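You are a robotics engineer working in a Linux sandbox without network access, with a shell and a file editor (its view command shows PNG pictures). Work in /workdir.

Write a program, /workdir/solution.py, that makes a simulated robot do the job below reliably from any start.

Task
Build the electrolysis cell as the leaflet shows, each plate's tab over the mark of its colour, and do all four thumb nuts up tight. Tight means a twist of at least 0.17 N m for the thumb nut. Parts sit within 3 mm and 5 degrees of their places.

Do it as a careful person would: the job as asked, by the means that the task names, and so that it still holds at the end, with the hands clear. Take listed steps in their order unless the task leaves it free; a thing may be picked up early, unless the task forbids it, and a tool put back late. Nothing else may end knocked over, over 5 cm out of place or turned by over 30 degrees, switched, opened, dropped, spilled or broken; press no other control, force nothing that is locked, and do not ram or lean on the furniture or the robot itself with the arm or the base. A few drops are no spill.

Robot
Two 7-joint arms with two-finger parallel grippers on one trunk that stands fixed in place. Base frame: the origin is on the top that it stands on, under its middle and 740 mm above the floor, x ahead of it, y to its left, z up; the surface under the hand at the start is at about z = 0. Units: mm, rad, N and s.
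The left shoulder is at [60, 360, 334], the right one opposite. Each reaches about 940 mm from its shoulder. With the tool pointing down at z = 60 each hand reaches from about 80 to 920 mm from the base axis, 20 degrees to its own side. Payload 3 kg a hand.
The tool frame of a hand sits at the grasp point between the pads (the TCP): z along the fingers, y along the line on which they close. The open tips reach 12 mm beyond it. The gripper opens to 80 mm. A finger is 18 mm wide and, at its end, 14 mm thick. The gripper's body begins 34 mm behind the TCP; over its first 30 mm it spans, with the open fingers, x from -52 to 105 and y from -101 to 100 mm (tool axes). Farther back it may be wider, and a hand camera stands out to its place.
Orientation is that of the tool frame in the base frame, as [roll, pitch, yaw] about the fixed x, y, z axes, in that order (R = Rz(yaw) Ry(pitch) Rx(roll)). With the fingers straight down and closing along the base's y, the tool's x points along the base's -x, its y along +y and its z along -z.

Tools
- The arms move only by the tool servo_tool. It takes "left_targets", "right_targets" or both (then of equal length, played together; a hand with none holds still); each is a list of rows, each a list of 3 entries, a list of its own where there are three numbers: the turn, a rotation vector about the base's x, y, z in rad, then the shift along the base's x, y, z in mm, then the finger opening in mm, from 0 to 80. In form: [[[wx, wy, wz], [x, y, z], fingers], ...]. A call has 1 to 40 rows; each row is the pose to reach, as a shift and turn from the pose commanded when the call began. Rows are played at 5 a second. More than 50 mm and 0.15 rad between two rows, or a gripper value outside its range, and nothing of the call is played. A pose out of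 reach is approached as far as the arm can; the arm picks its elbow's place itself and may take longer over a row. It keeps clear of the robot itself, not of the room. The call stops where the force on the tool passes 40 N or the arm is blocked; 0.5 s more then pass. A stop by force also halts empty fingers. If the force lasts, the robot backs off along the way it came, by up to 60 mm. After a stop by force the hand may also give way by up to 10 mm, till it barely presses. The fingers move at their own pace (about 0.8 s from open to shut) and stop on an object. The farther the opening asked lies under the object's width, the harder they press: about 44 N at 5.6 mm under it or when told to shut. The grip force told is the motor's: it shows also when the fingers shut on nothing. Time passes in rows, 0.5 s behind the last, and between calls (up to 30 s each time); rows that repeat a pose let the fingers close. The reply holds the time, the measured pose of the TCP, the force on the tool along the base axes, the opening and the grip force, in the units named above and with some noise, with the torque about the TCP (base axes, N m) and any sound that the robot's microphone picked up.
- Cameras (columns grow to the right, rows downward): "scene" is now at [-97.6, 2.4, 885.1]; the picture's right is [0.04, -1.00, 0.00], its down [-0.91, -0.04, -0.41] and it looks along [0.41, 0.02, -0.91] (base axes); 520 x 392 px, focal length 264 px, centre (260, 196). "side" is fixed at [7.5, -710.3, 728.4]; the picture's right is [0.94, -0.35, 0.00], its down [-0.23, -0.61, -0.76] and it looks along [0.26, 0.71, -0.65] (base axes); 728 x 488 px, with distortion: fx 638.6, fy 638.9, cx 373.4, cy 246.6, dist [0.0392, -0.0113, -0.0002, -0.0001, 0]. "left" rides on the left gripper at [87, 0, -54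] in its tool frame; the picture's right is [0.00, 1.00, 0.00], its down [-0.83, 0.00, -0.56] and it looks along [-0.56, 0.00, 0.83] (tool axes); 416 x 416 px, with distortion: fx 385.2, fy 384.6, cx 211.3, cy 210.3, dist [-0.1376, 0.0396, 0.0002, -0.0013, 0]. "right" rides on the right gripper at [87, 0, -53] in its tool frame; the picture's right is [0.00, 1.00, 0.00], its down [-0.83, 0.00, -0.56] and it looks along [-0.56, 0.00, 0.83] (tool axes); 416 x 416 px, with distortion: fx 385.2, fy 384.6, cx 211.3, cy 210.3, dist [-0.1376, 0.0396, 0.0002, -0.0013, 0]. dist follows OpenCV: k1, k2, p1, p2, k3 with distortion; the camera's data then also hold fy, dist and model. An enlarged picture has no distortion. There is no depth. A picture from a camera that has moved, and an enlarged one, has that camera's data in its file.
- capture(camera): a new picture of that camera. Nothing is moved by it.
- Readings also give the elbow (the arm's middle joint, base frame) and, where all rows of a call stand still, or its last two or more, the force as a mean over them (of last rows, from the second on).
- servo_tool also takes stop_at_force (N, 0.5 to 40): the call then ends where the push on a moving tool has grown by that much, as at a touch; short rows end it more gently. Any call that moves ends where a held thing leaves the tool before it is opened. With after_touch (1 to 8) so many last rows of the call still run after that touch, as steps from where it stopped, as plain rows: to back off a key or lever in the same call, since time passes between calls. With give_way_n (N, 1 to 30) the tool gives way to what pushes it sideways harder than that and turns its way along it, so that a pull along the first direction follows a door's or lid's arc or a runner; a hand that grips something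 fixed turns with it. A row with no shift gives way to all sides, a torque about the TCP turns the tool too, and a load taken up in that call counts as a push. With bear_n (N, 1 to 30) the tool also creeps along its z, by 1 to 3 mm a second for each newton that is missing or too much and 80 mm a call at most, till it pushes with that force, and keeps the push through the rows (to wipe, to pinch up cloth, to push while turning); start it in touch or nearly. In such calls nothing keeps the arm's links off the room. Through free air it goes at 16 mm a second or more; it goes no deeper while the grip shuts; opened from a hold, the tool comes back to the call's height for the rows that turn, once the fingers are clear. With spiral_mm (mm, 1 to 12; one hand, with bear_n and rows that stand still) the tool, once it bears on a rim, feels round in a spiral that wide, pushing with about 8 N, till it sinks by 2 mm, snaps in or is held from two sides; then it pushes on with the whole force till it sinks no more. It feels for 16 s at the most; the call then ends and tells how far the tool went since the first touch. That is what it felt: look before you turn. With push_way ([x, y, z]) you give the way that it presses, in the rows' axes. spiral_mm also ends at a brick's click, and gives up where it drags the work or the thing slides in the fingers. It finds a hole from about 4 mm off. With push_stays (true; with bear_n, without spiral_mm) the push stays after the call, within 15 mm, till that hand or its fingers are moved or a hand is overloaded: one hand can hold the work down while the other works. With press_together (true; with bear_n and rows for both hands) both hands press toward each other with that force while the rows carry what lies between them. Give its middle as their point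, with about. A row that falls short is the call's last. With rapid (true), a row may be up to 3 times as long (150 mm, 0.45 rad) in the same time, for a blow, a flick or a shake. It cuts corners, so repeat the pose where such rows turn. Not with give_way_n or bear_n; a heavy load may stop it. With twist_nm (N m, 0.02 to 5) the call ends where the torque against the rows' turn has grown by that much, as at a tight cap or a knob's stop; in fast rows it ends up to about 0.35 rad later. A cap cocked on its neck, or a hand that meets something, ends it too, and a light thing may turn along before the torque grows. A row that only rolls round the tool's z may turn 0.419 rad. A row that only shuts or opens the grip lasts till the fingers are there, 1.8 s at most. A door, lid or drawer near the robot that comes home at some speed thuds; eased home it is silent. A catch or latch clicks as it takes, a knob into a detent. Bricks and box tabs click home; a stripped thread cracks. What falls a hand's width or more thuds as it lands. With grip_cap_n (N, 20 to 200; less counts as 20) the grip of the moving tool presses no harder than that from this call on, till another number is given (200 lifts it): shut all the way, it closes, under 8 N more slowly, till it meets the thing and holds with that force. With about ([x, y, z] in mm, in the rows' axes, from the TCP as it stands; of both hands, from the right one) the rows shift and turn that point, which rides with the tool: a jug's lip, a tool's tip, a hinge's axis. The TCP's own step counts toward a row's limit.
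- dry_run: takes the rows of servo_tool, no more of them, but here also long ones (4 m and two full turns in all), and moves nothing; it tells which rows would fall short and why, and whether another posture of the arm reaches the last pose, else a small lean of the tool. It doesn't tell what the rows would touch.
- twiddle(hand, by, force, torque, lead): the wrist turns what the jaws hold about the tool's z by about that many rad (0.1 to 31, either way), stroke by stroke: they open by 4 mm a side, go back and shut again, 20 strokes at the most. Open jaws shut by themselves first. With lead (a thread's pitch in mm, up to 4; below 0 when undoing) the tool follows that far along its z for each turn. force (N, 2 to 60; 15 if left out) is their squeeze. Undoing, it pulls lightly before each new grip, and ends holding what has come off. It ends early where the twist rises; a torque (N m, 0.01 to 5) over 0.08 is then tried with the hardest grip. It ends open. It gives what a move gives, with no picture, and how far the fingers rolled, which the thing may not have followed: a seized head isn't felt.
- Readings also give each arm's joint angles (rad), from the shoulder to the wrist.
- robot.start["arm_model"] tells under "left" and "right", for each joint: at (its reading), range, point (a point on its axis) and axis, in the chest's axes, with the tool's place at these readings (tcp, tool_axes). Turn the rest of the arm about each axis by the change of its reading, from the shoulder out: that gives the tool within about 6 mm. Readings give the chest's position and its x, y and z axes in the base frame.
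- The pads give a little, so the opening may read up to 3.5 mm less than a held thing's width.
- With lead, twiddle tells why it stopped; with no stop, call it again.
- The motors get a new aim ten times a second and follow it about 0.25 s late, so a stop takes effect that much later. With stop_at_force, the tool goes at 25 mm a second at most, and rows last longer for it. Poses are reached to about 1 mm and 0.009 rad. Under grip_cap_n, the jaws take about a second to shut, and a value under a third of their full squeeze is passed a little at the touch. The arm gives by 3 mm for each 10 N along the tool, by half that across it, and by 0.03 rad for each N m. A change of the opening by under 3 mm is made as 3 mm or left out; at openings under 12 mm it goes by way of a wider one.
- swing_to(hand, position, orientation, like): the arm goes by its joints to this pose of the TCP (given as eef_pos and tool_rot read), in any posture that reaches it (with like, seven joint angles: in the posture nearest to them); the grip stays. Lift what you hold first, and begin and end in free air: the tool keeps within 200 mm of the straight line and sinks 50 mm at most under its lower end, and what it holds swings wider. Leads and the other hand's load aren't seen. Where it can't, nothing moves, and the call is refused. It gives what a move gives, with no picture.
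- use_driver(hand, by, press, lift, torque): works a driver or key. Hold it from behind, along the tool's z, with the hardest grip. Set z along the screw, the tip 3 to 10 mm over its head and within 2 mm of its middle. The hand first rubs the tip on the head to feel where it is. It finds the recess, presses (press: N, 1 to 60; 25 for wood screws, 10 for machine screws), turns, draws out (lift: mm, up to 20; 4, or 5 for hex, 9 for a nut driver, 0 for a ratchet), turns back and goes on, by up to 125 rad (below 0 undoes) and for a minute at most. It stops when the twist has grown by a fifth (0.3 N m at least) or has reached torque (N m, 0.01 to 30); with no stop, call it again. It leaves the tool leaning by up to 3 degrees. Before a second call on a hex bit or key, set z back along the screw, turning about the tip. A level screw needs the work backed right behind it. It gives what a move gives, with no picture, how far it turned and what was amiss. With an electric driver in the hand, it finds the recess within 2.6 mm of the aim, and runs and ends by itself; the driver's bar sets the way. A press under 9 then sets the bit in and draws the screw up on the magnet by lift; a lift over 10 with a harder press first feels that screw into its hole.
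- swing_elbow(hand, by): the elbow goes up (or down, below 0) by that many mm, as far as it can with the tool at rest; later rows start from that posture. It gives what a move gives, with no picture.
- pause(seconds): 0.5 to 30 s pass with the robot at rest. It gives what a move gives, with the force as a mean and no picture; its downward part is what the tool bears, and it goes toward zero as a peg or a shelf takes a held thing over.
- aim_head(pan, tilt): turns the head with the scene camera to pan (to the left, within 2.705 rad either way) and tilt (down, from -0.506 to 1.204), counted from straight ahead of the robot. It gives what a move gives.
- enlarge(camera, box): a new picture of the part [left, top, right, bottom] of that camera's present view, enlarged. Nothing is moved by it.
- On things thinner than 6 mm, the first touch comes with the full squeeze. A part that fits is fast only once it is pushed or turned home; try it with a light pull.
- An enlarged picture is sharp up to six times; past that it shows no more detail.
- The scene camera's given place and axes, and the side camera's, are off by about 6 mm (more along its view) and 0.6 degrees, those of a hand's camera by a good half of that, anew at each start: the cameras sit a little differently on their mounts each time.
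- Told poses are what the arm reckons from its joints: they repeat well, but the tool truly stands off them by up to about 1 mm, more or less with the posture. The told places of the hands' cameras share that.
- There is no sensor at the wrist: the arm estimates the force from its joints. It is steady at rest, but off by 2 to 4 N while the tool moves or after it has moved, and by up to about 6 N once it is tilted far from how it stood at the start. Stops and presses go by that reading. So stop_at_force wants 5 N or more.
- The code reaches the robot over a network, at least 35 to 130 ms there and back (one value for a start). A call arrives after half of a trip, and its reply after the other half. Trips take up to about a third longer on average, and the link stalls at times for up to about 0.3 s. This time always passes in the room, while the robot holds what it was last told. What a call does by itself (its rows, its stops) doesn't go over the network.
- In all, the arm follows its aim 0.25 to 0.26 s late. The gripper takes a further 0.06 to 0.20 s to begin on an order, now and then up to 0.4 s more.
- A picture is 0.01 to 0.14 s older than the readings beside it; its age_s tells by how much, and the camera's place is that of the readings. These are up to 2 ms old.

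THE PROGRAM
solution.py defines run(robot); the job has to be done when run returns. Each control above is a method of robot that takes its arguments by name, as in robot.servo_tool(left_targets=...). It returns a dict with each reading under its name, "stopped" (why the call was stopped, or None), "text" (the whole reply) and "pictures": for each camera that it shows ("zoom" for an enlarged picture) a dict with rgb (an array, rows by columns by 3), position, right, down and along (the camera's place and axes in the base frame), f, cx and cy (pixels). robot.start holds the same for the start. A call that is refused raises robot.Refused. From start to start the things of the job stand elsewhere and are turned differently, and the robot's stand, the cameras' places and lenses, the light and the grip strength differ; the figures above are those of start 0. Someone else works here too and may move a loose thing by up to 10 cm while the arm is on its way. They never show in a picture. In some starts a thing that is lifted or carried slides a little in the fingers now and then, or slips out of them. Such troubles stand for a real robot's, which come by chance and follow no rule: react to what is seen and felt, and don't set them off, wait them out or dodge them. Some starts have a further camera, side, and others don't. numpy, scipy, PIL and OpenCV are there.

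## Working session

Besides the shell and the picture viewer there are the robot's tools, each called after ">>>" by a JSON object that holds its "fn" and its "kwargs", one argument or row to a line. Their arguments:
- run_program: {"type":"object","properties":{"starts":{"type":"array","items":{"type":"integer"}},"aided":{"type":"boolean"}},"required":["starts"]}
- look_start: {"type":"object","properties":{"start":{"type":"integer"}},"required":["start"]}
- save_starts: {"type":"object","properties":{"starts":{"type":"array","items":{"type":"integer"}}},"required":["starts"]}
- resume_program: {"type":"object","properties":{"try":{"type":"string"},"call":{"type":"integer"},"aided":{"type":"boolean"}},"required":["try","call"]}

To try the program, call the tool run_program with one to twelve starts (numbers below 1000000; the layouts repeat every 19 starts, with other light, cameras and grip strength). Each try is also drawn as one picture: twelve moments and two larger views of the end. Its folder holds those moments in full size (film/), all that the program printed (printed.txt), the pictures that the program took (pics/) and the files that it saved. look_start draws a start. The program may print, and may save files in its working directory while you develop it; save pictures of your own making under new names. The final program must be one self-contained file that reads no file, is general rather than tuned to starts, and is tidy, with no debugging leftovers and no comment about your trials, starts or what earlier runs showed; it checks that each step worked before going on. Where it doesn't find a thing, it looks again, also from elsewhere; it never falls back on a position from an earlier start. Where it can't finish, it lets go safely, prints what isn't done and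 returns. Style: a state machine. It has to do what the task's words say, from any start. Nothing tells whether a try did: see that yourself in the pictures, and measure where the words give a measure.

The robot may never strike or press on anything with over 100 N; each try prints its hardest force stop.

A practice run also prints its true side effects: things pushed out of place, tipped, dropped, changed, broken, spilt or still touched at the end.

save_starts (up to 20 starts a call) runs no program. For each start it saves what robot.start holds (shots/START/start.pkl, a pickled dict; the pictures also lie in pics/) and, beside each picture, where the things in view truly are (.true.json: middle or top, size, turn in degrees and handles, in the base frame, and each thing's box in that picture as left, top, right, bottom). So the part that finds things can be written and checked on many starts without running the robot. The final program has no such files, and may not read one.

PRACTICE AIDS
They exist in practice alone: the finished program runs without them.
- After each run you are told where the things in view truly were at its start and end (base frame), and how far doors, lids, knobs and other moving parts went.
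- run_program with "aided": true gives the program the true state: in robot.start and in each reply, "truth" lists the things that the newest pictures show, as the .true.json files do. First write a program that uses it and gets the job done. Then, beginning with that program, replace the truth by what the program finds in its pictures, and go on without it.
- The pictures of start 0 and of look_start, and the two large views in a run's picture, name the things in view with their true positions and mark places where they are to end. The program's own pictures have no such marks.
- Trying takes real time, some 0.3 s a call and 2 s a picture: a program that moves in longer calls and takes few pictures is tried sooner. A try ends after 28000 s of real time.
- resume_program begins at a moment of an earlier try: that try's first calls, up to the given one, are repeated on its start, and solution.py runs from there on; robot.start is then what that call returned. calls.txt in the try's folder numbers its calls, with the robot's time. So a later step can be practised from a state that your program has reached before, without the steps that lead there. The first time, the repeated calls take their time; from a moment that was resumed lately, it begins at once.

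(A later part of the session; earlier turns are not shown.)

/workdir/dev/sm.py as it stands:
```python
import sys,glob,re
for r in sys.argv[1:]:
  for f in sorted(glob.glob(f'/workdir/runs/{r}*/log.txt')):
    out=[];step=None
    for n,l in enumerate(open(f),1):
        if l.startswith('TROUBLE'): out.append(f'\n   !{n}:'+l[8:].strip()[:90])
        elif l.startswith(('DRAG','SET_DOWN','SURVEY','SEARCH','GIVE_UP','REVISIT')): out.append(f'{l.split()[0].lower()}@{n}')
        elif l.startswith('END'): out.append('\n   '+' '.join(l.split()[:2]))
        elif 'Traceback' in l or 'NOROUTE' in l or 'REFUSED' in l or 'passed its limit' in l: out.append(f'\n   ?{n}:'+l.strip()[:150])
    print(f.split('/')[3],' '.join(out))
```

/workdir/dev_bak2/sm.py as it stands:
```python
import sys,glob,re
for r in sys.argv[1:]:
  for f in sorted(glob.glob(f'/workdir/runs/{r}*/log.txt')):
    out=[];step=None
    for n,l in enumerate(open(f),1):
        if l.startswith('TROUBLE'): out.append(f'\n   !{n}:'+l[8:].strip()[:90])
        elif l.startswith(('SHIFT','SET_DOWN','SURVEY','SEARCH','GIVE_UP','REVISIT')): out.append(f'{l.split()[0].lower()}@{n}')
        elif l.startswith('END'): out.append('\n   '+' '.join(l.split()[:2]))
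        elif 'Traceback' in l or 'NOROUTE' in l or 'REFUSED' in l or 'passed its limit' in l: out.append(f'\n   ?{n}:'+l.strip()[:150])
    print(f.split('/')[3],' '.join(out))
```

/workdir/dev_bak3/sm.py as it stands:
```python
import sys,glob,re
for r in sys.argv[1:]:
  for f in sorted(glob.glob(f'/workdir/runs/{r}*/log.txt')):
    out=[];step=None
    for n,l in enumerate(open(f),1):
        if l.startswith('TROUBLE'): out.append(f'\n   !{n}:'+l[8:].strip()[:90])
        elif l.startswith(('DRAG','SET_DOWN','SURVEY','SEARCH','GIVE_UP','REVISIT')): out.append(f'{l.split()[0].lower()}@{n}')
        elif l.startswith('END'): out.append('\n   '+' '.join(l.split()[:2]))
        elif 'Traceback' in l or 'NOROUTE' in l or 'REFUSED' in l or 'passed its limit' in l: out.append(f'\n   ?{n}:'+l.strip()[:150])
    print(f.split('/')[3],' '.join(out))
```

>>> {"fn": "run_program", "kwargs": {
  "starts": [37,39,40,41,43,44],
  "aided": true
}}

```text
start 37: the program ran to its end; ended at 413 s after 227 calls; force stops 0; side effects: none; picture: runs/029_start37/film.png
truly, at the start (base frame, mm): cell base middle [166.0, 77.0, 40.0], turned -105.0 degrees; cell gasket middle [214.0, 453.0, 20.0], turned -90.0 degrees; anode plate middle [311.0, 314.0, 20.0], turned -110.0 degrees; membrane frame middle [298.0, 443.0, 20.0], turned -85.0 degrees; cathode plate middle [207.0, 309.0, 20.0], turned -94.0 degrees; cell gasket middle [403.0, 324.0, 14.0], turned -91.0 degrees; top cell block middle [200.0, -163.0, 9.0], turned 127.0 degrees; clamp bar middle [340.0, -95.0, 18.0], turned -89.0 degrees; clamp bar middle [356.0, -154.0, 18.0], turned -96.0 degrees; thumb nut middle [427.0, 63.0, 8.0], turned -38.0 degrees; thumb nut middle [340.0, -236.0, 12.0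], turned 55.0 degrees; thumb nut middle [280.0, 69.0, 8.0], turned 165.0 degrees; thumb nut middle [298.0, -6.0, 8.0], turned -131.0 degrees; leaflet middle [579.0, 100.0, 133.0], turned -90.0 degrees
truly, at the end (base frame, mm): cell base middle [166.0, 77.0, 40.0], turned -105.0 degrees; cell gasket middle [214.0, 453.0, 20.0], turned -90.0 degrees; anode plate middle [311.0, 314.0, 20.0], turned -110.0 degrees; membrane frame middle [298.0, 443.0, 20.0], turned -85.0 degrees; cathode plate middle [207.0, 309.0, 20.0], turned -94.0 degrees; cell gasket middle [403.0, 324.0, 14.0], turned -91.0 degrees; top cell block middle [200.0, -163.0, 9.0], turned 127.0 degrees; clamp bar middle [340.0, -95.0, 18.0], turned -89.0 degrees; clamp bar middle [356.0, -154.0, 18.0], turned -96.0 degrees; thumb nut middle [427.0, 63.0, 8.0], turned -38.0 degrees; thumb nut middle [340.0, -236.0, 12.0], turned 55.0 degrees; thumb nut middle [280.0, 69.0, 8.0], turned 165.0 degrees; thumb nut middle [298.0, -6.0, 8.0], turned -131.0 degrees
Not done: a gasket is not on; a anode plate is not on; a membrane frame is not on; a cathode plate is not on; a gasket is not on; a top block is not on; a clamp bar is not on; a clamp bar is not on; a thumb nut is not on; a thumb nut is not on; a thumb nut is not on; a thumb nut is not on; not all thumb nuts are tight

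start 39: the program ran to its end; ended at 1585 s after 1229 calls; force stops 0; side effects: none; picture: runs/029_start39/film.png
truly, at the start (base frame, mm): cell base middle [179.0, -48.0, 40.0], turned -109.0 degrees; cell gasket middle [275.0, 345.0, 20.0], turned -83.0 degrees; anode plate middle [342.0, 216.0, 20.0], turned -89.0 degrees; membrane frame middle [369.0, 352.0, 20.0], turned -93.0 degrees; cathode plate middle [261.0, 220.0, 20.0], turned -93.0 degrees; cell gasket middle [424.0, 185.0, 16.0], turned -89.0 degrees; top cell block middle [235.0, -313.0, 9.0], turned 81.0 degrees; clamp bar middle [405.0, -250.0, 18.0], turned -85.0 degrees; clamp bar middle [422.0, -310.0, 17.0], turned -90.0 degrees; thumb nut middle [436.0, -173.0, 12.0], turned 74.0 degrees; thumb nut middle [449.0, -413.0, 8.0], turned 166.0 degrees; thumb nut middle [611.0, -273.0, 8.0], turned -69.0 degrees; thumb nut middle [325.0, -15.0, 8.0], turned -61.0 degrees; leaflet middle [630.0, -30.0, 133.0], turned -89.0 degrees
truly, at the end (base frame, mm): cell base middle [178.0, -48.0, 40.0], turned -108.0 degrees; cell gasket middle [179.0, -48.0, 44.0], turned -108.0 degrees; anode plate middle [182.0, -37.0, 34.0], turned -108.0 degrees; membrane frame middle [178.0, -49.0, 38.0], turned -108.0 degrees; cathode plate middle [175.0, -60.0, 41.0], turned -108.0 degrees; cell gasket middle [178.0, -48.0, 31.0], turned -108.0 degrees; top cell block middle [178.0, -49.0, 55.0], turned -108.0 degrees; clamp bar middle [186.0, -23.0, 68.0], turned -108.0 degrees; clamp bar middle [171.0, -73.0, 68.0], turned -108.0 degrees; thumb nut middle [148.0, -11.0, 79.0], turned -162.0 degrees; thumb nut middle [132.0, -61.0, 79.0], turned 98.0 degrees; thumb nut middle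 [224.0, -36.0, 79.0], turned -30.0 degrees; thumb nut middle [208.0, -85.0, 79.0], turned 53.0 degrees
The cell is built and its four nuts are tight.

start 40: the program ran to its end; ended at 1631 s after 1325 calls; force stops 0; side effects: none; picture: runs/029_start40/film.png
truly, at the start (base frame, mm): cell base middle [290.0, 5.0, 40.0], turned 31.0 degrees; cell gasket middle [269.0, 347.0, 20.0], turned -89.0 degrees; anode plate middle [363.0, 220.0, 20.0], turned -88.0 degrees; membrane frame middle [442.0, 358.0, 6.0], turned -87.0 degrees; cathode plate middle [275.0, 202.0, 20.0], turned -91.0 degrees; cell gasket middle [452.0, 223.0, 14.0], turned -103.0 degrees; top cell block middle [260.0, -175.0, 9.0], turned -67.0 degrees; clamp bar middle [409.0, -200.0, 18.0], turned -82.0 degrees; clamp bar middle [389.0, -270.0, 18.0], turned -90.0 degrees; thumb nut middle [279.0, -416.0, 8.0], turned -129.0 degrees; thumb nut middle [448.0, -61.0, 8.0], turned -19.0 degrees; thumb nut middle [450.0, -396.0, 8.0], turned -160.0 degrees; thumb nut middle [281.0, -320.0, 8.0], turned 162.0 degrees; leaflet middle [623.0, -35.0, 133.0], turned -89.0 degrees
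truly, at the end (base frame, mm): cell base middle [289.0, 5.0, 40.0], turned 31.0 degrees; cell gasket middle [290.0, 5.0, 31.0], turned -149.0 degrees; anode plate middle [279.0, -1.0, 34.0], turned 30.0 degrees; membrane frame middle [290.0, 5.0, 37.0], turned -149.0 degrees; cathode plate middle [300.0, 11.0, 41.0], turned 31.0 degrees; cell gasket middle [290.0, 5.0, 44.0], turned -149.0 degrees; top cell block middle [289.0, 5.0, 54.0], turned 31.0 degrees; clamp bar middle [267.0, -8.0, 67.0], turned -149.0 degrees; clamp bar middle [311.0, 19.0, 67.0], turned -149.0 degrees; thumb nut middle [247.0, 26.0, 79.0], turned 163.0 degrees; thumb nut middle [292.0, 53.0, 79.0], turned 137.0 degrees; thumb nut middle [287.0, -43.0, 79.0], turned -67.0 degrees; thumb nut middle [332.0, -16.0, 79.0], turned 141.0 degrees
The cell is built and its four nuts are tight.

start 41: the program ran to its end; ended at 1502 s after 1123 calls; force stops 1, the hardest at 40 N; side effects: none; picture: runs/029_start41/film.png
truly, at the start (base frame, mm): cell base middle [180.0, -79.0, 40.0], turned 1.0 degrees; cell gasket middle [237.0, 298.0, 19.0], turned -90.0 degrees; anode plate middle [319.0, 148.0, 20.0], turned -86.0 degrees; membrane frame middle [362.0, 302.0, 6.0], turned -91.0 degrees; cathode plate middle [223.0, 173.0, 20.0], turned -89.0 degrees; cell gasket middle [403.0, 166.0, 17.0], turned -93.0 degrees; top cell block middle [154.0, -234.0, 9.0], turned -51.0 degrees; clamp bar middle [355.0, -284.0, 18.0], turned -81.0 degrees; clamp bar middle [350.0, -351.0, 18.0], turned -94.0 degrees; thumb nut middle [325.0, -58.0, 8.0], turned 67.0 degrees; thumb nut middle [294.0, -197.0, 12.0], turned 3.0 degrees; thumb nut middle [318.0, -430.0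, 8.0], turned 173.0 degrees; thumb nut middle [398.0, -42.0, 8.0], turned 33.0 degrees; leaflet middle [550.0, -123.0, 133.0], turned -92.0 degrees
truly, at the end (base frame, mm): cell base middle [169.0, -77.0, 40.0], turned 5.0 degrees; cell gasket middle [169.0, -77.0, 44.0], turned -175.0 degrees; anode plate middle [157.0, -78.0, 34.0], turned 5.0 degrees; membrane frame middle [169.0, -77.0, 38.0], turned -175.0 degrees; cathode plate middle [181.0, -75.0, 41.0], turned 6.0 degrees; cell gasket middle [169.0, -76.0, 31.0], turned -175.0 degrees; top cell block middle [169.0, -77.0, 55.0], turned 6.0 degrees; clamp bar middle [194.0, -74.0, 68.0], turned -175.0 degrees; clamp bar middle [144.0, -78.0, 68.0], turned -175.0 degrees; thumb nut middle [147.0, -119.0, 79.0], turned 167.0 degrees; thumb nut middle [191.0, -35.0, 79.0], turned 30.0 degrees; thumb nut middle [140.0, -39.0, 79.0], turned -70.0 degrees; thumb nut middle [199.0, -114.0, 79.0], turned -5.0 degrees
The cell is built and its four nuts are tight.

start 43: the program ran to its end; ended at 1583 s after 1211 calls; force stops 2, the hardest at 40 N; side effects: none; picture: runs/029_start43/film.png
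truly, at the start (base frame, mm): cell base middle [215.0, 36.0, 40.0], turned -164.0 degrees; cell gasket middle [213.0, 399.0, 20.0], turned -88.0 degrees; anode plate middle [330.0, 257.0, 20.0], turned -94.0 degrees; membrane frame middle [321.0, 400.0, 20.0], turned -77.0 degrees; cathode plate middle [229.0, 274.0, 20.0], turned -93.0 degrees; cell gasket middle [405.0, 245.0, 20.0], turned -90.0 degrees; top cell block middle [200.0, -217.0, 9.0], turned -124.0 degrees; clamp bar middle [355.0, -196.0, 18.0], turned -91.0 degrees; clamp bar middle [340.0, -239.0, 18.0], turned -96.0 degrees; thumb nut middle [344.0, -283.0, 12.0], turned 85.0 degrees; thumb nut middle [65.0, -63.0, 8.0], turned 10.0 degrees; thumb nut middle [358.0, -82.0, 9.0], turned 29.0 degrees; thumb nut middle [510.0, -231.0, 8.0], turned 152.0 degrees; leaflet middle [558.0, 43.0, 133.0], turned -88.0 degrees
truly, at the end (base frame, mm): cell base middle [216.0, 35.0, 40.0], turned -164.0 degrees; cell gasket middle [215.0, 35.0, 44.0], turned 16.0 degrees; anode plate middle [227.0, 39.0, 34.0], turned -164.0 degrees; membrane frame middle [216.0, 35.0, 38.0], turned -164.0 degrees; cathode plate middle [204.0, 31.0, 41.0], turned -164.0 degrees; cell gasket middle [215.0, 35.0, 31.0], turned 15.0 degrees; top cell block middle [216.0, 35.0, 55.0], turned -164.0 degrees; clamp bar middle [241.0, 41.0, 68.0], turned -164.0 degrees; clamp bar middle [191.0, 27.0, 68.0], turned -164.0 degrees; thumb nut middle [201.0, -11.0, 79.0], turned -70.0 degrees; thumb nut middle [252.0, 3.0, 79.0], turned -90.0 degrees; thumb nut middle [230.0, 80.0, 79.0], turned 162.0 degrees; thumb nut middle [180.0, 66.0, 79.0], turned -75.0 degrees
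The cell is built and its four nuts are tight.

start 44: the program ran to its end; ended at 1304 s after 1077 calls; force stops 0; side effects: none; picture: runs/029_start44/film.png
truly, at the start (base frame, mm): cell base middle [366.0, -7.0, 40.0], turned 6.0 degrees; cell gasket middle [255.0, 352.0, 20.0], turned -91.0 degrees; anode plate middle [360.0, 207.0, 20.0], turned -90.0 degrees; membrane frame middle [357.0, 341.0, 20.0], turned -75.0 degrees; cathode plate middle [278.0, 200.0, 20.0], turned -90.0 degrees; cell gasket middle [463.0, 202.0, 20.0], turned -83.0 degrees; top cell block middle [236.0, -293.0, 9.0], turned -161.0 degrees; clamp bar middle [401.0, -225.0, 18.0], turned -93.0 degrees; clamp bar middle [404.0, -279.0, 18.0], turned -90.0 degrees; thumb nut middle [404.0, -353.0, 12.0], turned -84.0 degrees; thumb nut middle [222.0, 21.0, 8.0], turned -98.0 degrees; thumb nut middle [313.0, -119.0, 8.0], turned 138.0 degrees; thumb nut middle [490.0, -178.0, 12.0], turned 70.0 degrees; leaflet middle [627.0, -20.0, 133.0], turned -89.0 degrees
truly, at the end (base frame, mm): cell base middle [365.0, -8.0, 40.0], turned 6.0 degrees; cell gasket middle [365.0, -8.0, 44.0], turned -174.0 degrees; anode plate middle [354.0, -9.0, 34.0], turned 6.0 degrees; membrane frame middle [366.0, -8.0, 38.0], turned 6.0 degrees; cathode plate middle [377.0, -6.0, 41.0], turned 6.0 degrees; cell gasket middle [366.0, -8.0, 31.0], turned 6.0 degrees; top cell block middle [365.0, -8.0, 55.0], turned -174.0 degrees; clamp bar middle [390.0, -5.0, 68.0], turned 6.0 degrees; clamp bar middle [340.0, -11.0, 68.0], turned -174.0 degrees; thumb nut middle [335.0, 29.0, 79.0], turned 168.0 degrees; thumb nut middle [343.0, -51.0, 79.0], turned 121.0 degrees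; thumb nut middle [387.0, 34.0, 79.0], turned -178.0 degrees; thumb nut middle [395.0, -45.0, 79.0], turned -110.0 degrees
The cell is built and its four nuts are tight.
```

```bash
cd /workdir/dev; python3 sm.py 029; cut -c1-220 ../runs/029_start37/log.txt | sed -n '1,140p'
```

```text
029_start37 
   !86:grip the fingers met something on their way to the gasket 
   !107:grip the fingers met something on their way to the gasket 
   !134:grip the fingers met something on their way to the gasket 
   !155:grip the fingers met something on their way to the gasket 
   !179:grip the fingers met something on their way to the gasket 
   !200:grip the fingers met something on their way to the gasket 
   !221:grip the fingers met something on their way to the gasket 
   !242:grip the fingers met something on their way to the gasket 
   !263:grip the fingers met something on their way to the gasket 
   !286:grip the fingers met something on their way to the gasket 
   !309:grip the fingers met something on their way to the gasket 
   !333:grip the fingers met something on their way to the gasket 
   !354:grip the fingers met something on their way to the gasket 
   !377:grip the fingers met something on their way to the gasket give_up@381 
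   END 412.6
029_start39 
   !91:grip the part slipped out of the fingers search@96 
   !390:approach the top block is not where it was search@396 
   !427:carry the part slipped out of the fingers search@432 
   !620:grip the part slipped out of the fingers search@625 set_down@947 
   !950:set_down the part slipped out of the fingers search@955 
   ?956:#514 swing_to REFUSED swing_to was refused: it found no way there; nothing moved 
   !987:grip the part slipped out of the fingers search@992 
   !1035:carry the part slipped out of the fingers search@1040 
   !1073:grip the part slipped out of the fingers search@1080 
   END 1584.8
029_start40 
   !308:grip the part slipped out of the fingers search@315 set_down@348 
   !774:approach the thumb nut is not where it was search@778 set_down@913 
   END 1631.1
029_start41 
   ?124:#75 125.6 servo l {'bear_n': 12.0, 'spiral_mm': 4, 'push_way': [0, 0, -1]} [146.3 -79.5  42.8] y-89 t2 w 25.9 g 20.4 F [0.2, -0.1, 0.1] Mz 0.2 stopped drag@391 
   END 1502.1
029_start43 
   !148:grip the part slipped out of the fingers search@153 set_down@186 
   ?275:#175 swing_to REFUSED swing_to was refused: it found no way there; nothing moved set_down@337 
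   ?341:#220 315.8 servo r {'stop_at_force': 5.0} [365.8  40.6  14.2] y-90 t17 w 55.8 g 21.9 F [-1.1, 2.0, 0.6] Mz 0.03 stopped in row 5 (right hand): the for 
   ?364:#238 341.7 servo r {'stop_at_force': 5.0} [365.4  68.3  12.3] y-90 t0 w 66.8 g 0.0 F [0.8, 2.9, -0.8] Mz 0.24 stopped in row 10 (right hand): the forc set_down@942 
   ?943:#536 swing_to REFUSED swing_to was refused: it found no way there; nothing moved 
   ?944:#537 swing_to REFUSED swing_to was refused: it found no way there; nothing moved 
   END 1583.3
029_start44 
   END 1304.4
CLEAR_VIEW gasket 0
  #1 1.4 servo l  [469.1 399.  427.2] y-180 t0 w 80.0 g 0.1 F [-1.6, 0.2, 0.6] Mz -0.04  
  #2 2.8 servo r  [382.5 -50.5 363.7] y180 t0 w 80.0 g 0.1 F [-0.2, -0.6, -1.6] Mz 0.0  
FIND_CELL gasket 0
  #3 5.1 swing l  [432.  244.9 822.8] y112 t34 w 80.0 g 0.1 F [-2.4, -0.1, -1.8] Mz 0.13  
  #4 8.0 swing r  [ 431.6 -245.1  822. ] y-112 t34 w 80.0 g 0.1 F [-2.5, 1.9, 1.0] Mz -0.27  
    search leaflet (499.1 92.6 -0.9 y0 t1) 0.72 
    search leaflet (488.1 89.5 -5.0 y4 t0) 0.55 
    search cell base (180.8 71.7 -2.8 y-105 t0) 0.84  err[14.8 -5.3 -2.8] tt0
    search cell base (461.0 276.4 1.1 y-1 t0) 0.27  err[295.  199.4   1.1] tt0
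    search cell base (223.2 196.5 -10.8 y81 t0) 0.24  err[ 57.2 119.5 -10.8] tt0
CALIBRATE gasket 0
  #13 15.7 swing l  [205.2  71.  184.7] y-69 t0 w 80.0 g 0.0 F [-0.3, 0.5, 0.6] Mz 0.07  
  look 0 l
  #16 20.9 swing l  [205.1  71.3 184.9] y69 t0 w 80.0 g 0.2 F [-1.6, -1.0, 1.7] Mz -0.16  
  look 1 l
  #19 24.8 swing l  [265.   86.4 184.9] y-0 t0 w 80.0 g 0.0 F [-2.5, 1.0, 0.7] Mz 0.02  
  look 2 l
  #22 27.3 servo l  [194.3  56.8 125.3] y0 t0 w 80.0 g 0.1 F [-0.6, 0.2, 1.2] Mz -0.04  
  look 3 l
    locate cell base (167.3 73.3 -0.2 y-105 t0) 0.51  err[ 1.3 -3.7 -0.2] tt0
    fit cell base (166.5 76.8 0.0 y-105 t0) 0.77  err[ 0.5 -0.2  0. ] tt0
    fit cell base (166.5 76.8 0.0 y-105 t0) 0.77  err[ 0.5 -0.2  0. ] tt0
CALIBRATE gasket 0
  #25 30.6 swing l  [257.9  -6.5 185.2] y0 t0 w 80.0 g 0.1 F [-1.8, 0.5, 0.1] Mz -0.2  
  #26 33.6 swing l  [432.1 245.2 822.7] y112 t34 w 80.0 g 0.1 F [-2.4, 0.0, -1.0] Mz -0.02  
  #27 36.2 swing r  [274.   59.2 244.6] y-114 t0 w 80.0 g 0.0 F [-0.5, 0.4, 2.3] Mz -0.04  
  #28 37.3 swing r  [183.4  58.8 184.6] y-114 t0 w 80.0 g 0.0 F [0.1, 0.2, 0.9] Mz -0.04  
  look 4 r
  #31 42.6 swing r  [184.4  58.9 185.2] y24 t0 w 80.0 g 0.0 F [-0.1, 1.0, -0.6] Mz -0.05  
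  look 5 r
  #34 46.1 swing r  [237.1  27.4 184.7] y-45 t0 w 80.0 g 0.1 F [-0.9, 1.1, 0.9] Mz -0.03  
  look 6 r
  #37 48.6 servo r  [166.4  55.5 124.9] y-45 t0 w 80.0 g 0.1 F [-0.6, 1.0, 0.6] Mz -0.06  
  look 7 r
    locate cell base (165.4 75.5 0.6 y-105 t1) 0.49  err[-0.6 -1.5  0.6] tt0
    fit cell base (166.4 76.5 -0.0 y-105 t0) 0.74  err[ 0.4 -0.5 -0. ] tt0
    fit cell base (166.4 76.5 -0.0 y-105 t0) 0.74  err[ 0.4 -0.5 -0. ] tt0
    search sheet tray (311.0 363.8 -1.3 y-0 t0) 0.50 
    search sheet tray (395.1 371.8 -0.0 y2 t0) 0.27 
    search bar tray (368.8 -149.4 2.1 y-0 t0) 0.80 
    search bar tray (369.5 -198.9 0.6 y-0 t0) 0.47 
    search gasket (406.2 325.1 7.6 y-92 t19) 0.86  err[ 3.2  1.1 -6.4] tt17
    search gasket (225.9 467.2 -11.7 y90 t2) 0.44  err[ 11.9  14.2 -31.7] tt0
    search gasket (305.1 448.4 6.1 y-85 t1) 0.15  err[ 91.1  -4.6 -13.9] tt0
    search gasket (213.1 324.7 5.4 y86 t1) 0.13  err[  -0.9 -128.3  -14.6] tt0
    search anode plate (311.4 305.1 9.5 y70 t0) 0.84  err[  4.5   2.4 -10.5] tt0
    search anode plate (350.1 329.3 -21.5 y-20 t4) 0.26  err[ 43.2  26.6 -41.5] tt0
    search anode plate (213.0 324.4 5.7 y-93 t1) 0.10  err[-93.9  21.7 -14.3] tt0
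    search membrane frame (308.0 451.5 0.2 y-85 t1) 0.86  err[ 10.    8.5 -19.8] tt0
    search membrane frame (351.8 -246.0 -22.2 y5 t32) 0.37  err[  53.8 -689.   -42.2] tt0
    search membrane frame (437.2 70.1 -7.3 y3 t14) 0.31  err[ 139.2 -372.9  -27.3] tt0
    search cathode plate (213.0 324.4 5.8 y-94 t1) 0.82  err[  5.1   3.4 -14.2] tt0
    search cathode plate (218.4 329.0 -9.0 y-93 t4) 0.77  err[ 10.5   8.1 -29. ] tt0
    search cathode plate (325.0 -82.4 19.2 y-12 t22) 0.41  err[ 117.1 -403.4   -0.8] tt0
    search clamp bar (350.0 -97.5 -2.7 y1 t3) 0.84  err[ 10.   -2.5 -20.7] tt0
    search clamp bar (367.5 -157.8 -4.0 y-6 t3) 0.83  err[ 11.5  -3.8 -22. ] tt0
    search clamp bar (361.8 -155.1 13.0 y-5 t12) 0.74  err[ 5.8 -1.1 -5. ] tt0
    search thumb nut (298.1 -6.2 7.7 y0 t0) 0.80  err[ 0.1 -0.2 -0.3] tt0
    search thumb nut (338.8 -235.7 12.3 y0 t1) 0.80  err[-1.2  0.3  0.3] tt0
    search thumb nut (277.2 68.3 13.2 y0 t0) 0.79  err[-2.8 -0.7  5.2] tt0
    search thumb nut (427.5 63.0 6.5 y0 t0) 0.79  err[ 0.5  0.  -1.5] tt0
    search thumb nut (302.0 435.0 24.1 y-90 t20) 0.26  err[ 22.  366.   16.1] tt0
    search thumb nut (349.1 -122.7 7.4 y-15 t90) 0.07  err[  9.1 113.3  -4.6] tt0
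    search top block (303.8 -199.9 44.8 y86 t10) 0.45  err[103.8 -36.9  35.8] tt0
    search top block (305.8 -67.1 71.6 y-1 t24) 0.40  err[105.8  95.9  62.6] tt0
    search top block (400.7 268.0 -12.1 y-1 t13) 0.36  err[200.7 431.  -21.1] tt0
CHOOSE gasket 0
   plan right (400.3 354.0 21.3 y-1 t161) c3.0 w29.0 o39   part (401.7 322.4 15.2 y-92 t19) held None cpu3
APPROACH gasket 0
  #40 63.9 swing r  [399.7 353.8 130.5] y-1 t19 w 80.0 g 0.2 F [-1.3, -0.7, 0.8] Mz -0.08  
  look 8 r
    locate gasket (402.5 323.3 13.7 y-91 t18) 0.74  err[-0.5 -0.7 -0.3] tt17
    locate anode plate (305.0 302.7 18.3 y71 t2) 0.43  err[-1.9  0.  -1.7] tt0
    best_fit sheet tray (309.2 364.8 0.0 y-0 t0) 0.56 
  #43 69.4 servo r  [399.7 353.9 130.8] y-1 t19 w 38.7 g 0.2 F [-1.4, -0.7, 0.8] Mz -0.08  
  #44 72.6 servo r {'stop_at_force': 12.0} [401.5 354.9  67. ] y-1 t19 w 38.7 g 0.0 F [-0.4, -0.9, 1.9] Mz -0.11  
  look 9 r
    locate gasket (402.7 323.2 13.5 y-91 t18) 0.72  err[-0.3 -0.8 -0.5] tt17
    best_fit sheet tray (309.3 363.5 0.0 y-0 t0) 0.40 
   plan right (401.4 354.8 20.7 y-1 t162) c1.2 w29.0 o39   part (403.0 323.3 14.1 y-91 t18) held None cpu4
GRIP gasket 0
  #47 76.4 servo r  [402.  354.5  56.8] y-1 t18 w 38.7 g 0.1 F [-1.2, 0.4, 1.6] Mz -0.07  
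  #48 77.8 servo r {'stop_at_force': 8.0} [401.7 355.1  36.6] y-1 t18 w 38.7 g 0.0 F [-0.7, 1.2, 1.4] Mz -0.13  
  #49 79.0 servo r {'stop_at_force': 5.0} [401.3 355.   32.5] y-1 t18 w 38.7 g 0.4 F [-1.0, 0.8, 2.7] Mz -0.11 stopped in row 3 (right hand): the force on the tool changed by as muc 
TROUBLE grip the fingers met something on their way to the gasket
RECOVER gasket 0
  #50 80.2 servo r  [401.7 355.1  67.5] y-1 t18 w 38.7 g 0.1 F [-0.6, -0.4, -1.2] Mz -0.12  
  #51 81.6 servo r  [401.3 354.9 130.8] y-1 t18 w 38.7 g 0.2 F [-0.2, -0.1, -0.5] Mz -0.1  
CHOOSE gasket 0
   plan right (401.4 354.8 20.7 y179 t162) c3.1 w29.0 o39   part (403.0 323.3 14.1 y-91 t18) held None cpu3
APPROACH gasket 0
  #52 89.3 swing r  [401.2 354.1 130.7] y179 t18 w 38.7 g 0.0 F [-0.9, -0.7, 0.8] Mz -0.09  
  look 10 r
    locate gasket (402.6 323.6 13.8 y-91 t17) 0.79  err[-0.4 -0.4 -0.2] tt17
    best_fit sheet tray (310.1 362.2 0.0 y-0 t0) 0.41 
  #55 93.0 servo r  [401.4 354.  130.5] y179 t18 w 38.7 g 0.0 F [-0.9, -0.8, 0.8] Mz -0.08  
  #56 96.2 servo r {'stop_at_force': 12.0} [401.7 355.   65.3] y179 t17 w 38.7 g 0.0 F [-0.5, 0.0, 1.4] Mz -0.08  
  look 11 r
    locate gasket (402.8 323.8 13.9 y-91 t17) 0.77  err[-0.2 -0.2 -0.1] tt17
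    best_fit sheet tray (309.9 361.9 0.0 y-0 t0) 0.21 
   plan right (402.0 355.2 20.2 y179 t163) c1.1 w29.0 o39   part (403.3 323.6 13.5 y-91 t17) held None cpu3
GRIP gasket 0
  #59 99.8 servo r  [401.4 355.6  55.3] y179 t17 w 38.7 g 0.1 F [0.2, -0.2, 0.8] Mz -0.06  
  #60 101.2 servo r {'stop_at_force': 8.0} [401.7 355.1  36.4] y179 t17 w 38.7 g 0.1 F [-1.3, -0.8, 1.4] Mz -0.02  
  #61 102.6 servo r {'stop_at_force': 5.0} [401.4 355.7  32. ] y179 t17 w 38.7 g 0.1 F [-1.1, -1.0, 0.6] Mz 0.08 stopped in row 4 (right hand): the force on the tool changed by as muc 
TROUBLE grip the fingers met something on their way to the gasket
RECOVER gasket 0
  #62 103.8 servo r  [401.4 355.1  66.8] y179 t17 w 38.7 g 0.2 F [0.1, 0.3, -0.7] Mz -0.08  
  #63 105.0 servo r  [401.9 354.8 129.3] y179 t17 w 38.7 g 0.2 F [-0.1, -0.3, -0.1] Mz 0.01  
CHOOSE gasket 0
   plan left (402.5 355.2 20.9 y179 t169) c4.1 w29.0 o39   part (403.3 323.6 13.5 y-91 t17) held None cpu3
APPROACH gasket 0
  #64 109.2 swing r  [464.3 291.  188.9] y179 t17 w 38.7 g 0.0 F [-0.3, 0.0, 0.4] Mz -0.08  
  #65 112.7 swing r  [ 432.  -245.6  822.6] y-112 t34 w 38.7 g 0.1 F [-1.8, -0.2, 0.6] Mz -0.15  
  #66 115.8 swing l  [491.9 354.8 190.8] y179 t12 w 80.0 g 0.0 F [-1.0, 1.5, 1.9] Mz -0.07  
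  #67 117.1 swing l  [402.  355.7 131.1] y179 t12 w 80.0 g 0.0 F [-0.8, 1.2, -0.2] Mz -0.19  
  look 12 l
    locate gasket (402.1 323.4 13.3 y-91 t17) 0.80  err[-0.9 -0.6 -0.7] tt17
    best_fit sheet tray (309.2 363.0 0.0 y-0 t0) 0.46 
  #70 121.4 servo l  [402.4 355.5 131.1] y179 t12 w 39.1 g 0.0 F [-0.8, 1.2, -0.1] Mz -0.19  
  #71 124.6 servo l {'stop_at_force': 12.0} [401.1 355.2  65.8] y179 t11 w 39.1 g 0.0 F [-2.0, 1.6, 0.2] Mz -0.09  
  look 13 l
    locate gasket (401.9 323.6 13.3 y-91 t17) 0.82  err[-1.1 -0.4 -0.7] tt17
    best_fit sheet tray (308.5 364.2 0.0 y-0 t0) 0.23 
   plan left (400.8 355.2 21.0 y179 t169) c1.7 w29.0 o39   part (401.7 323.7 13.6 y-91 t17) held None cpu4
GRIP gasket 0
  #74 128.4 servo l  [401.  354.9  55.7] y179 t11 w 39.1 g 0.1 F [-2.2, -0.3, 0.3] Mz -0.1  
  #75 129.8 servo l {'stop_at_force': 8.0} [400.3 354.9  37.1] y179 t12 w 39.1 g 0.1 F [-0.7, 0.2, 0.3] Mz -0.01  
  #76 130.6 servo l  [401.2 354.8  36.8] y179 t12 w 39.1 g 0.1 F [-1.4, 0.6, 0.1] Mz -0.06  
  #77 131.5 servo l  [401.3 354.8  36.9] y179 t12 w 39.1 g 0.0 F [-1.3, 0.4, 0.0] Mz -0.05  
  #78 132.4 servo l  [401.2 354.8  36.9] y179 t12 w 39.1 g 0.0 F [-1.4, 0.5, 0.1] Mz -0.05  
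  #79 133.6 servo l {'stop_at_force': 5.0} [400.4 354.8  31.4] y179 t12 w 39.1 g 0.0 F [-1.8, 0.9, 1.0] Mz -0.12 stopped in row 3 (left hand): the force on the tool changed by as much 
TROUBLE grip the fingers met something on their way to the gasket
RECOVER gasket 0
  #80 134.9 servo l  [400.5 355.3  66.8] y179 t12 w 39.1 g 0.1 F [-1.1, 0.7, -0.4] Mz -0.01  
  #81 136.2 servo l  [400.3 355.4 130.1] y179 t12 w 39.1 g 0.1 F [-1.7, -0.4, -1.7] Mz -0.04  
CHOOSE gasket 0
   plan left (400.8 355.2 21.0 y-1 t169) c3.8 w29.0 o39   part (401.7 323.7 13.6 y-91 t17) held None cpu3
APPROACH gasket 0
```

View /workdir/runs/029_start37/film.png

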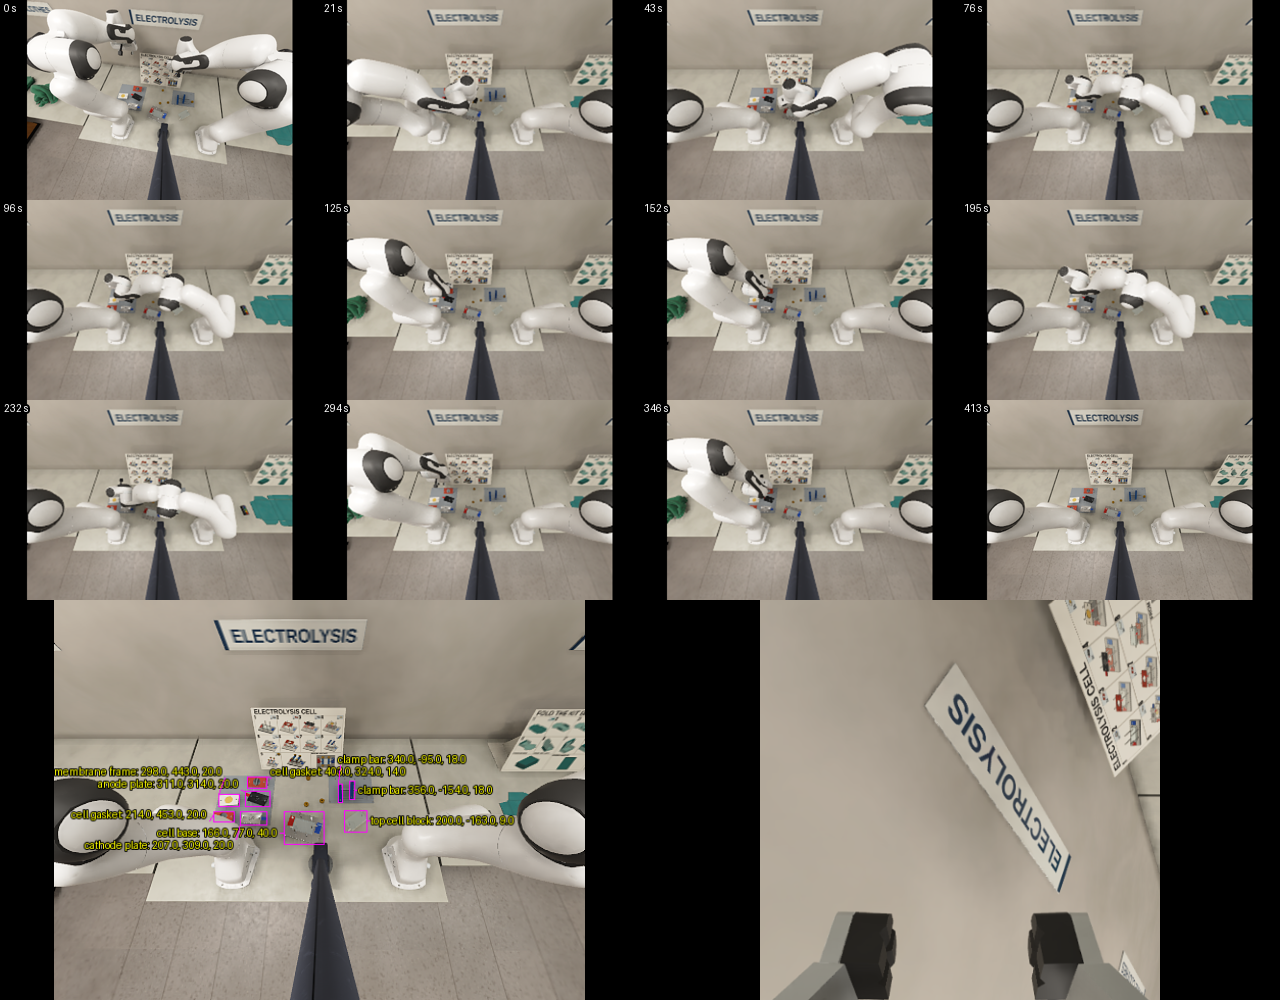

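```bash
cd /workdir/dev; cat sv.py; python3 sv.py 2 640 029_start37:8:f 029_start37:9:f 029_start37:10:f 029_start37:12:f; grep -n "plan\|stopped in" ../runs/029_start37/log.txt | cut -c1-170 | sed -n '8,60p'
```

```text
# sv.py run:look[:what] ...   what: p part, c cell, f fixtures, h held, l loose
from lib import *
ims=[];lab=[]
cols=int(sys.argv[1]); W=int(sys.argv[2])
for a in sys.argv[3:]:
    r,i,*w=a.split(':'); w=''.join(w); v=view(r,int(i)); d=v.d; it=[]
    if 'p' in w and d['part']: it.append((SH[d['part'][0]],d['part'][1]))
    if 'h' in w and d['held'] is not None: it.append((SH[d['part'][0]],d['tool']@d['held']))
    if 'c' in w: it.append((CELL,d['cell']))
    if 'f' in w: it+=[(SH[n],T) for n,T in d['fixtures']]
    if 'l' in w: it+=[(SH[n],T) for n,T in d['loose']]
    ims.append(draw(v,it)); lab.append(a+' '+d['state'])
mont(ims,cols,W,'/workdir/v/a.png',lab)
126:   plan left (400.8 355.2 21.0 y179 t169) c1.7 w29.0 o39   part (401.7 323.7 13.6 y-91 t17) held None cpu4
133:  #79 133.6 servo l {'stop_at_force': 5.0} [400.4 354.8  31.4] y179 t12 w 39.1 g 0.0 F [-1.8, 0.9, 1.0] Mz -0.12 stopped in row 3 (left hand): the force on the tool c
139:   plan left (400.8 355.2 21.0 y-1 t169) c3.8 w29.0 o39   part (401.7 323.7 13.6 y-91 t17) held None cpu3
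150:   plan left (401.5 355.2 21.5 y-1 t169) c2.1 w29.0 o39   part (402.5 323.7 14.0 y-91 t18) held None cpu4
154:  #91 158.0 servo l {'stop_at_force': 5.0} [401.4 355.3  31.6] y-1 t12 w 39.1 g 0.0 F [-0.4, 0.1, 1.0] Mz -0.04 stopped in row 4 (left hand): the force on the tool ch
160:   plan right (403.0 355.2 22.9 y179 t180) c4.9 w29.0 o39   part (402.5 323.7 14.0 y-91 t18) held None cpu3
174:   plan right (403.5 355.2 22.4 y179 t180) c2.5 w29.0 o39   part (402.8 323.6 13.8 y-91 t17) held None cpu4
178:  #106 187.4 servo r {'stop_at_force': 5.0} [403.5 355.3  30.1] y179 t0 w 38.7 g 0.1 F [0.1, 0.0, 1.0] Mz -0.06 stopped in row 5 (right hand): the force on the tool c
184:   plan right (401.5 355.2 20.3 y179 t163) c5.3 w29.0 o39   part (402.8 323.6 13.8 y-91 t17) held None cpu4
195:   plan right (401.9 355.0 20.1 y179 t164) c3.6 w29.0 o39   part (403.1 323.4 13.5 y-91 t16) held None cpu4
199:  #118 208.8 servo r {'stop_at_force': 5.0} [401.7 355.2  32.2] y179 t16 w 38.7 g 0.1 F [-1.2, 1.5, 0.7] Mz -0.14 stopped in row 3 (right hand): the force on the tool
205:   plan right (398.8 355.0 20.8 y-1 t146) c5.3 w29.0 o39   part (403.1 323.4 13.5 y-91 t16) held None cpu4
216:   plan right (398.2 354.8 24.7 y-1 t146) c3.4 w29.0 o39 floor  part (402.5 323.2 14.3 y-91 t18) held None cpu4
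220:  #130 234.2 servo r {'stop_at_force': 5.0} [398.2 355.4  33.3] y-1 t34 w 38.7 g 0.1 F [-2.3, -0.8, 2.5] Mz -0.14 stopped in row 7 (right hand): the force on the tool
226:   plan right (403.1 354.7 23.2 y-1 t180) c5.9 w29.0 o34   part (402.5 323.2 14.3 y-91 t18) held None cpu3
237:   plan right (403.6 354.8 22.9 y-1 t180) c3.3 w29.0 o39   part (403.0 323.3 14.0 y-91 t18) held None cpu4
241:  #142 255.9 servo r {'stop_at_force': 5.0} [403.9 355.4  30.2] y-1 t0 w 38.7 g 0.0 F [-0.8, 0.3, 1.7] Mz 0.0 stopped in row 5 (right hand): the force on the tool cha
247:   plan right (401.5 354.8 20.7 y-1 t162) c5.3 w29.0 o39   part (403.0 323.3 14.0 y-91 t18) held None cpu3
258:   plan right (401.1 354.7 20.7 y-1 t162) c3.7 w29.0 o39   part (402.6 323.1 14.0 y-91 t18) held None cpu4
262:  #154 276.8 servo r {'stop_at_force': 5.0} [400.3 354.9  32.3] y-1 t18 w 38.7 g 0.1 F [-1.6, -0.5, 1.6] Mz -0.04 stopped in row 4 (right hand): the force on the tool
268:   plan left (405.5 354.6 25.0 y179 t169) c5.7 w29.0 o39   part (402.6 323.1 14.0 y-91 t18) held None cpu3
281:   plan left (404.6 355.0 24.7 y179 t169) c3.3 w29.0 o39   part (401.8 323.5 13.9 y-91 t17) held None cpu4
285:  #168 303.7 servo l {'stop_at_force': 5.0} [404.4 354.9  31.3] y179 t12 w 39.1 g 0.1 F [0.2, 0.7, 1.0] Mz 0.12 stopped in row 4 (left hand): the force on the tool ch
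291:   plan left (400.9 355.1 21.3 y179 t169) c6.1 w29.0 o39   part (401.8 323.5 13.9 y-91 t17) held None cpu3
302:   plan left (400.7 354.9 20.9 y179 t169) c4.2 w29.0 o39   part (401.5 323.4 13.5 y-91 t17) held None cpu4
308:  #182 326.7 servo l {'stop_at_force': 5.0} [400.4 354.8  31.1] y179 t12 w 39.1 g 0.0 F [-0.6, 1.5, 0.4] Mz -0.02 stopped in row 4 (left hand): the force on the tool 
314:   plan left (400.7 354.9 20.9 y-1 t169) c6.3 w29.0 o39   part (401.5 323.4 13.5 y-91 t17) held None cpu3
325:   plan left (401.8 355.3 21.5 y-1 t169) c4.6 w29.0 o39   part (402.7 323.7 14.0 y-91 t18) held None cpu4
332:  #197 354.4 servo l {'stop_at_force': 5.0} [402.  355.5  31.7] y-1 t11 w 39.1 g 0.1 F [-0.9, 0.8, -0.5] Mz 0.05 stopped in row 4 (left hand): the force on the tool c
338:   plan left (405.6 355.2 24.9 y-1 t169) c5.8 w29.0 o39   part (402.7 323.7 14.0 y-91 t18) held None cpu3
349:   plan left (406.0 355.3 24.8 y-1 t169) c4.0 w29.0 o39   part (403.2 323.8 14.0 y-91 t18) held None cpu4
353:  #209 376.1 servo l {'stop_at_force': 5.0} [406.2 355.4  31.6] y-1 t12 w 39.1 g 0.1 F [-1.8, -0.3, 1.8] Mz -0.1 stopped in row 5 (left hand): the force on the tool c
359:   plan right (403.8 355.3 22.8 y179 t180) c7.4 w29.0 o39   part (403.2 323.8 14.0 y-91 t18) held None cpu3
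372:   plan right (403.4 355.1 22.4 y179 t180) c5.0 w29.0 o39   part (402.8 323.6 13.6 y-91 t17) held None cpu5
376:  #223 405.4 servo r {'stop_at_force': 5.0} [403.2 355.3  30.4] y179 t0 w 38.7 g 0.0 F [0.5, 0.7, 2.3] Mz -0.06 stopped in row 4 (right hand): the force on the tool c
```

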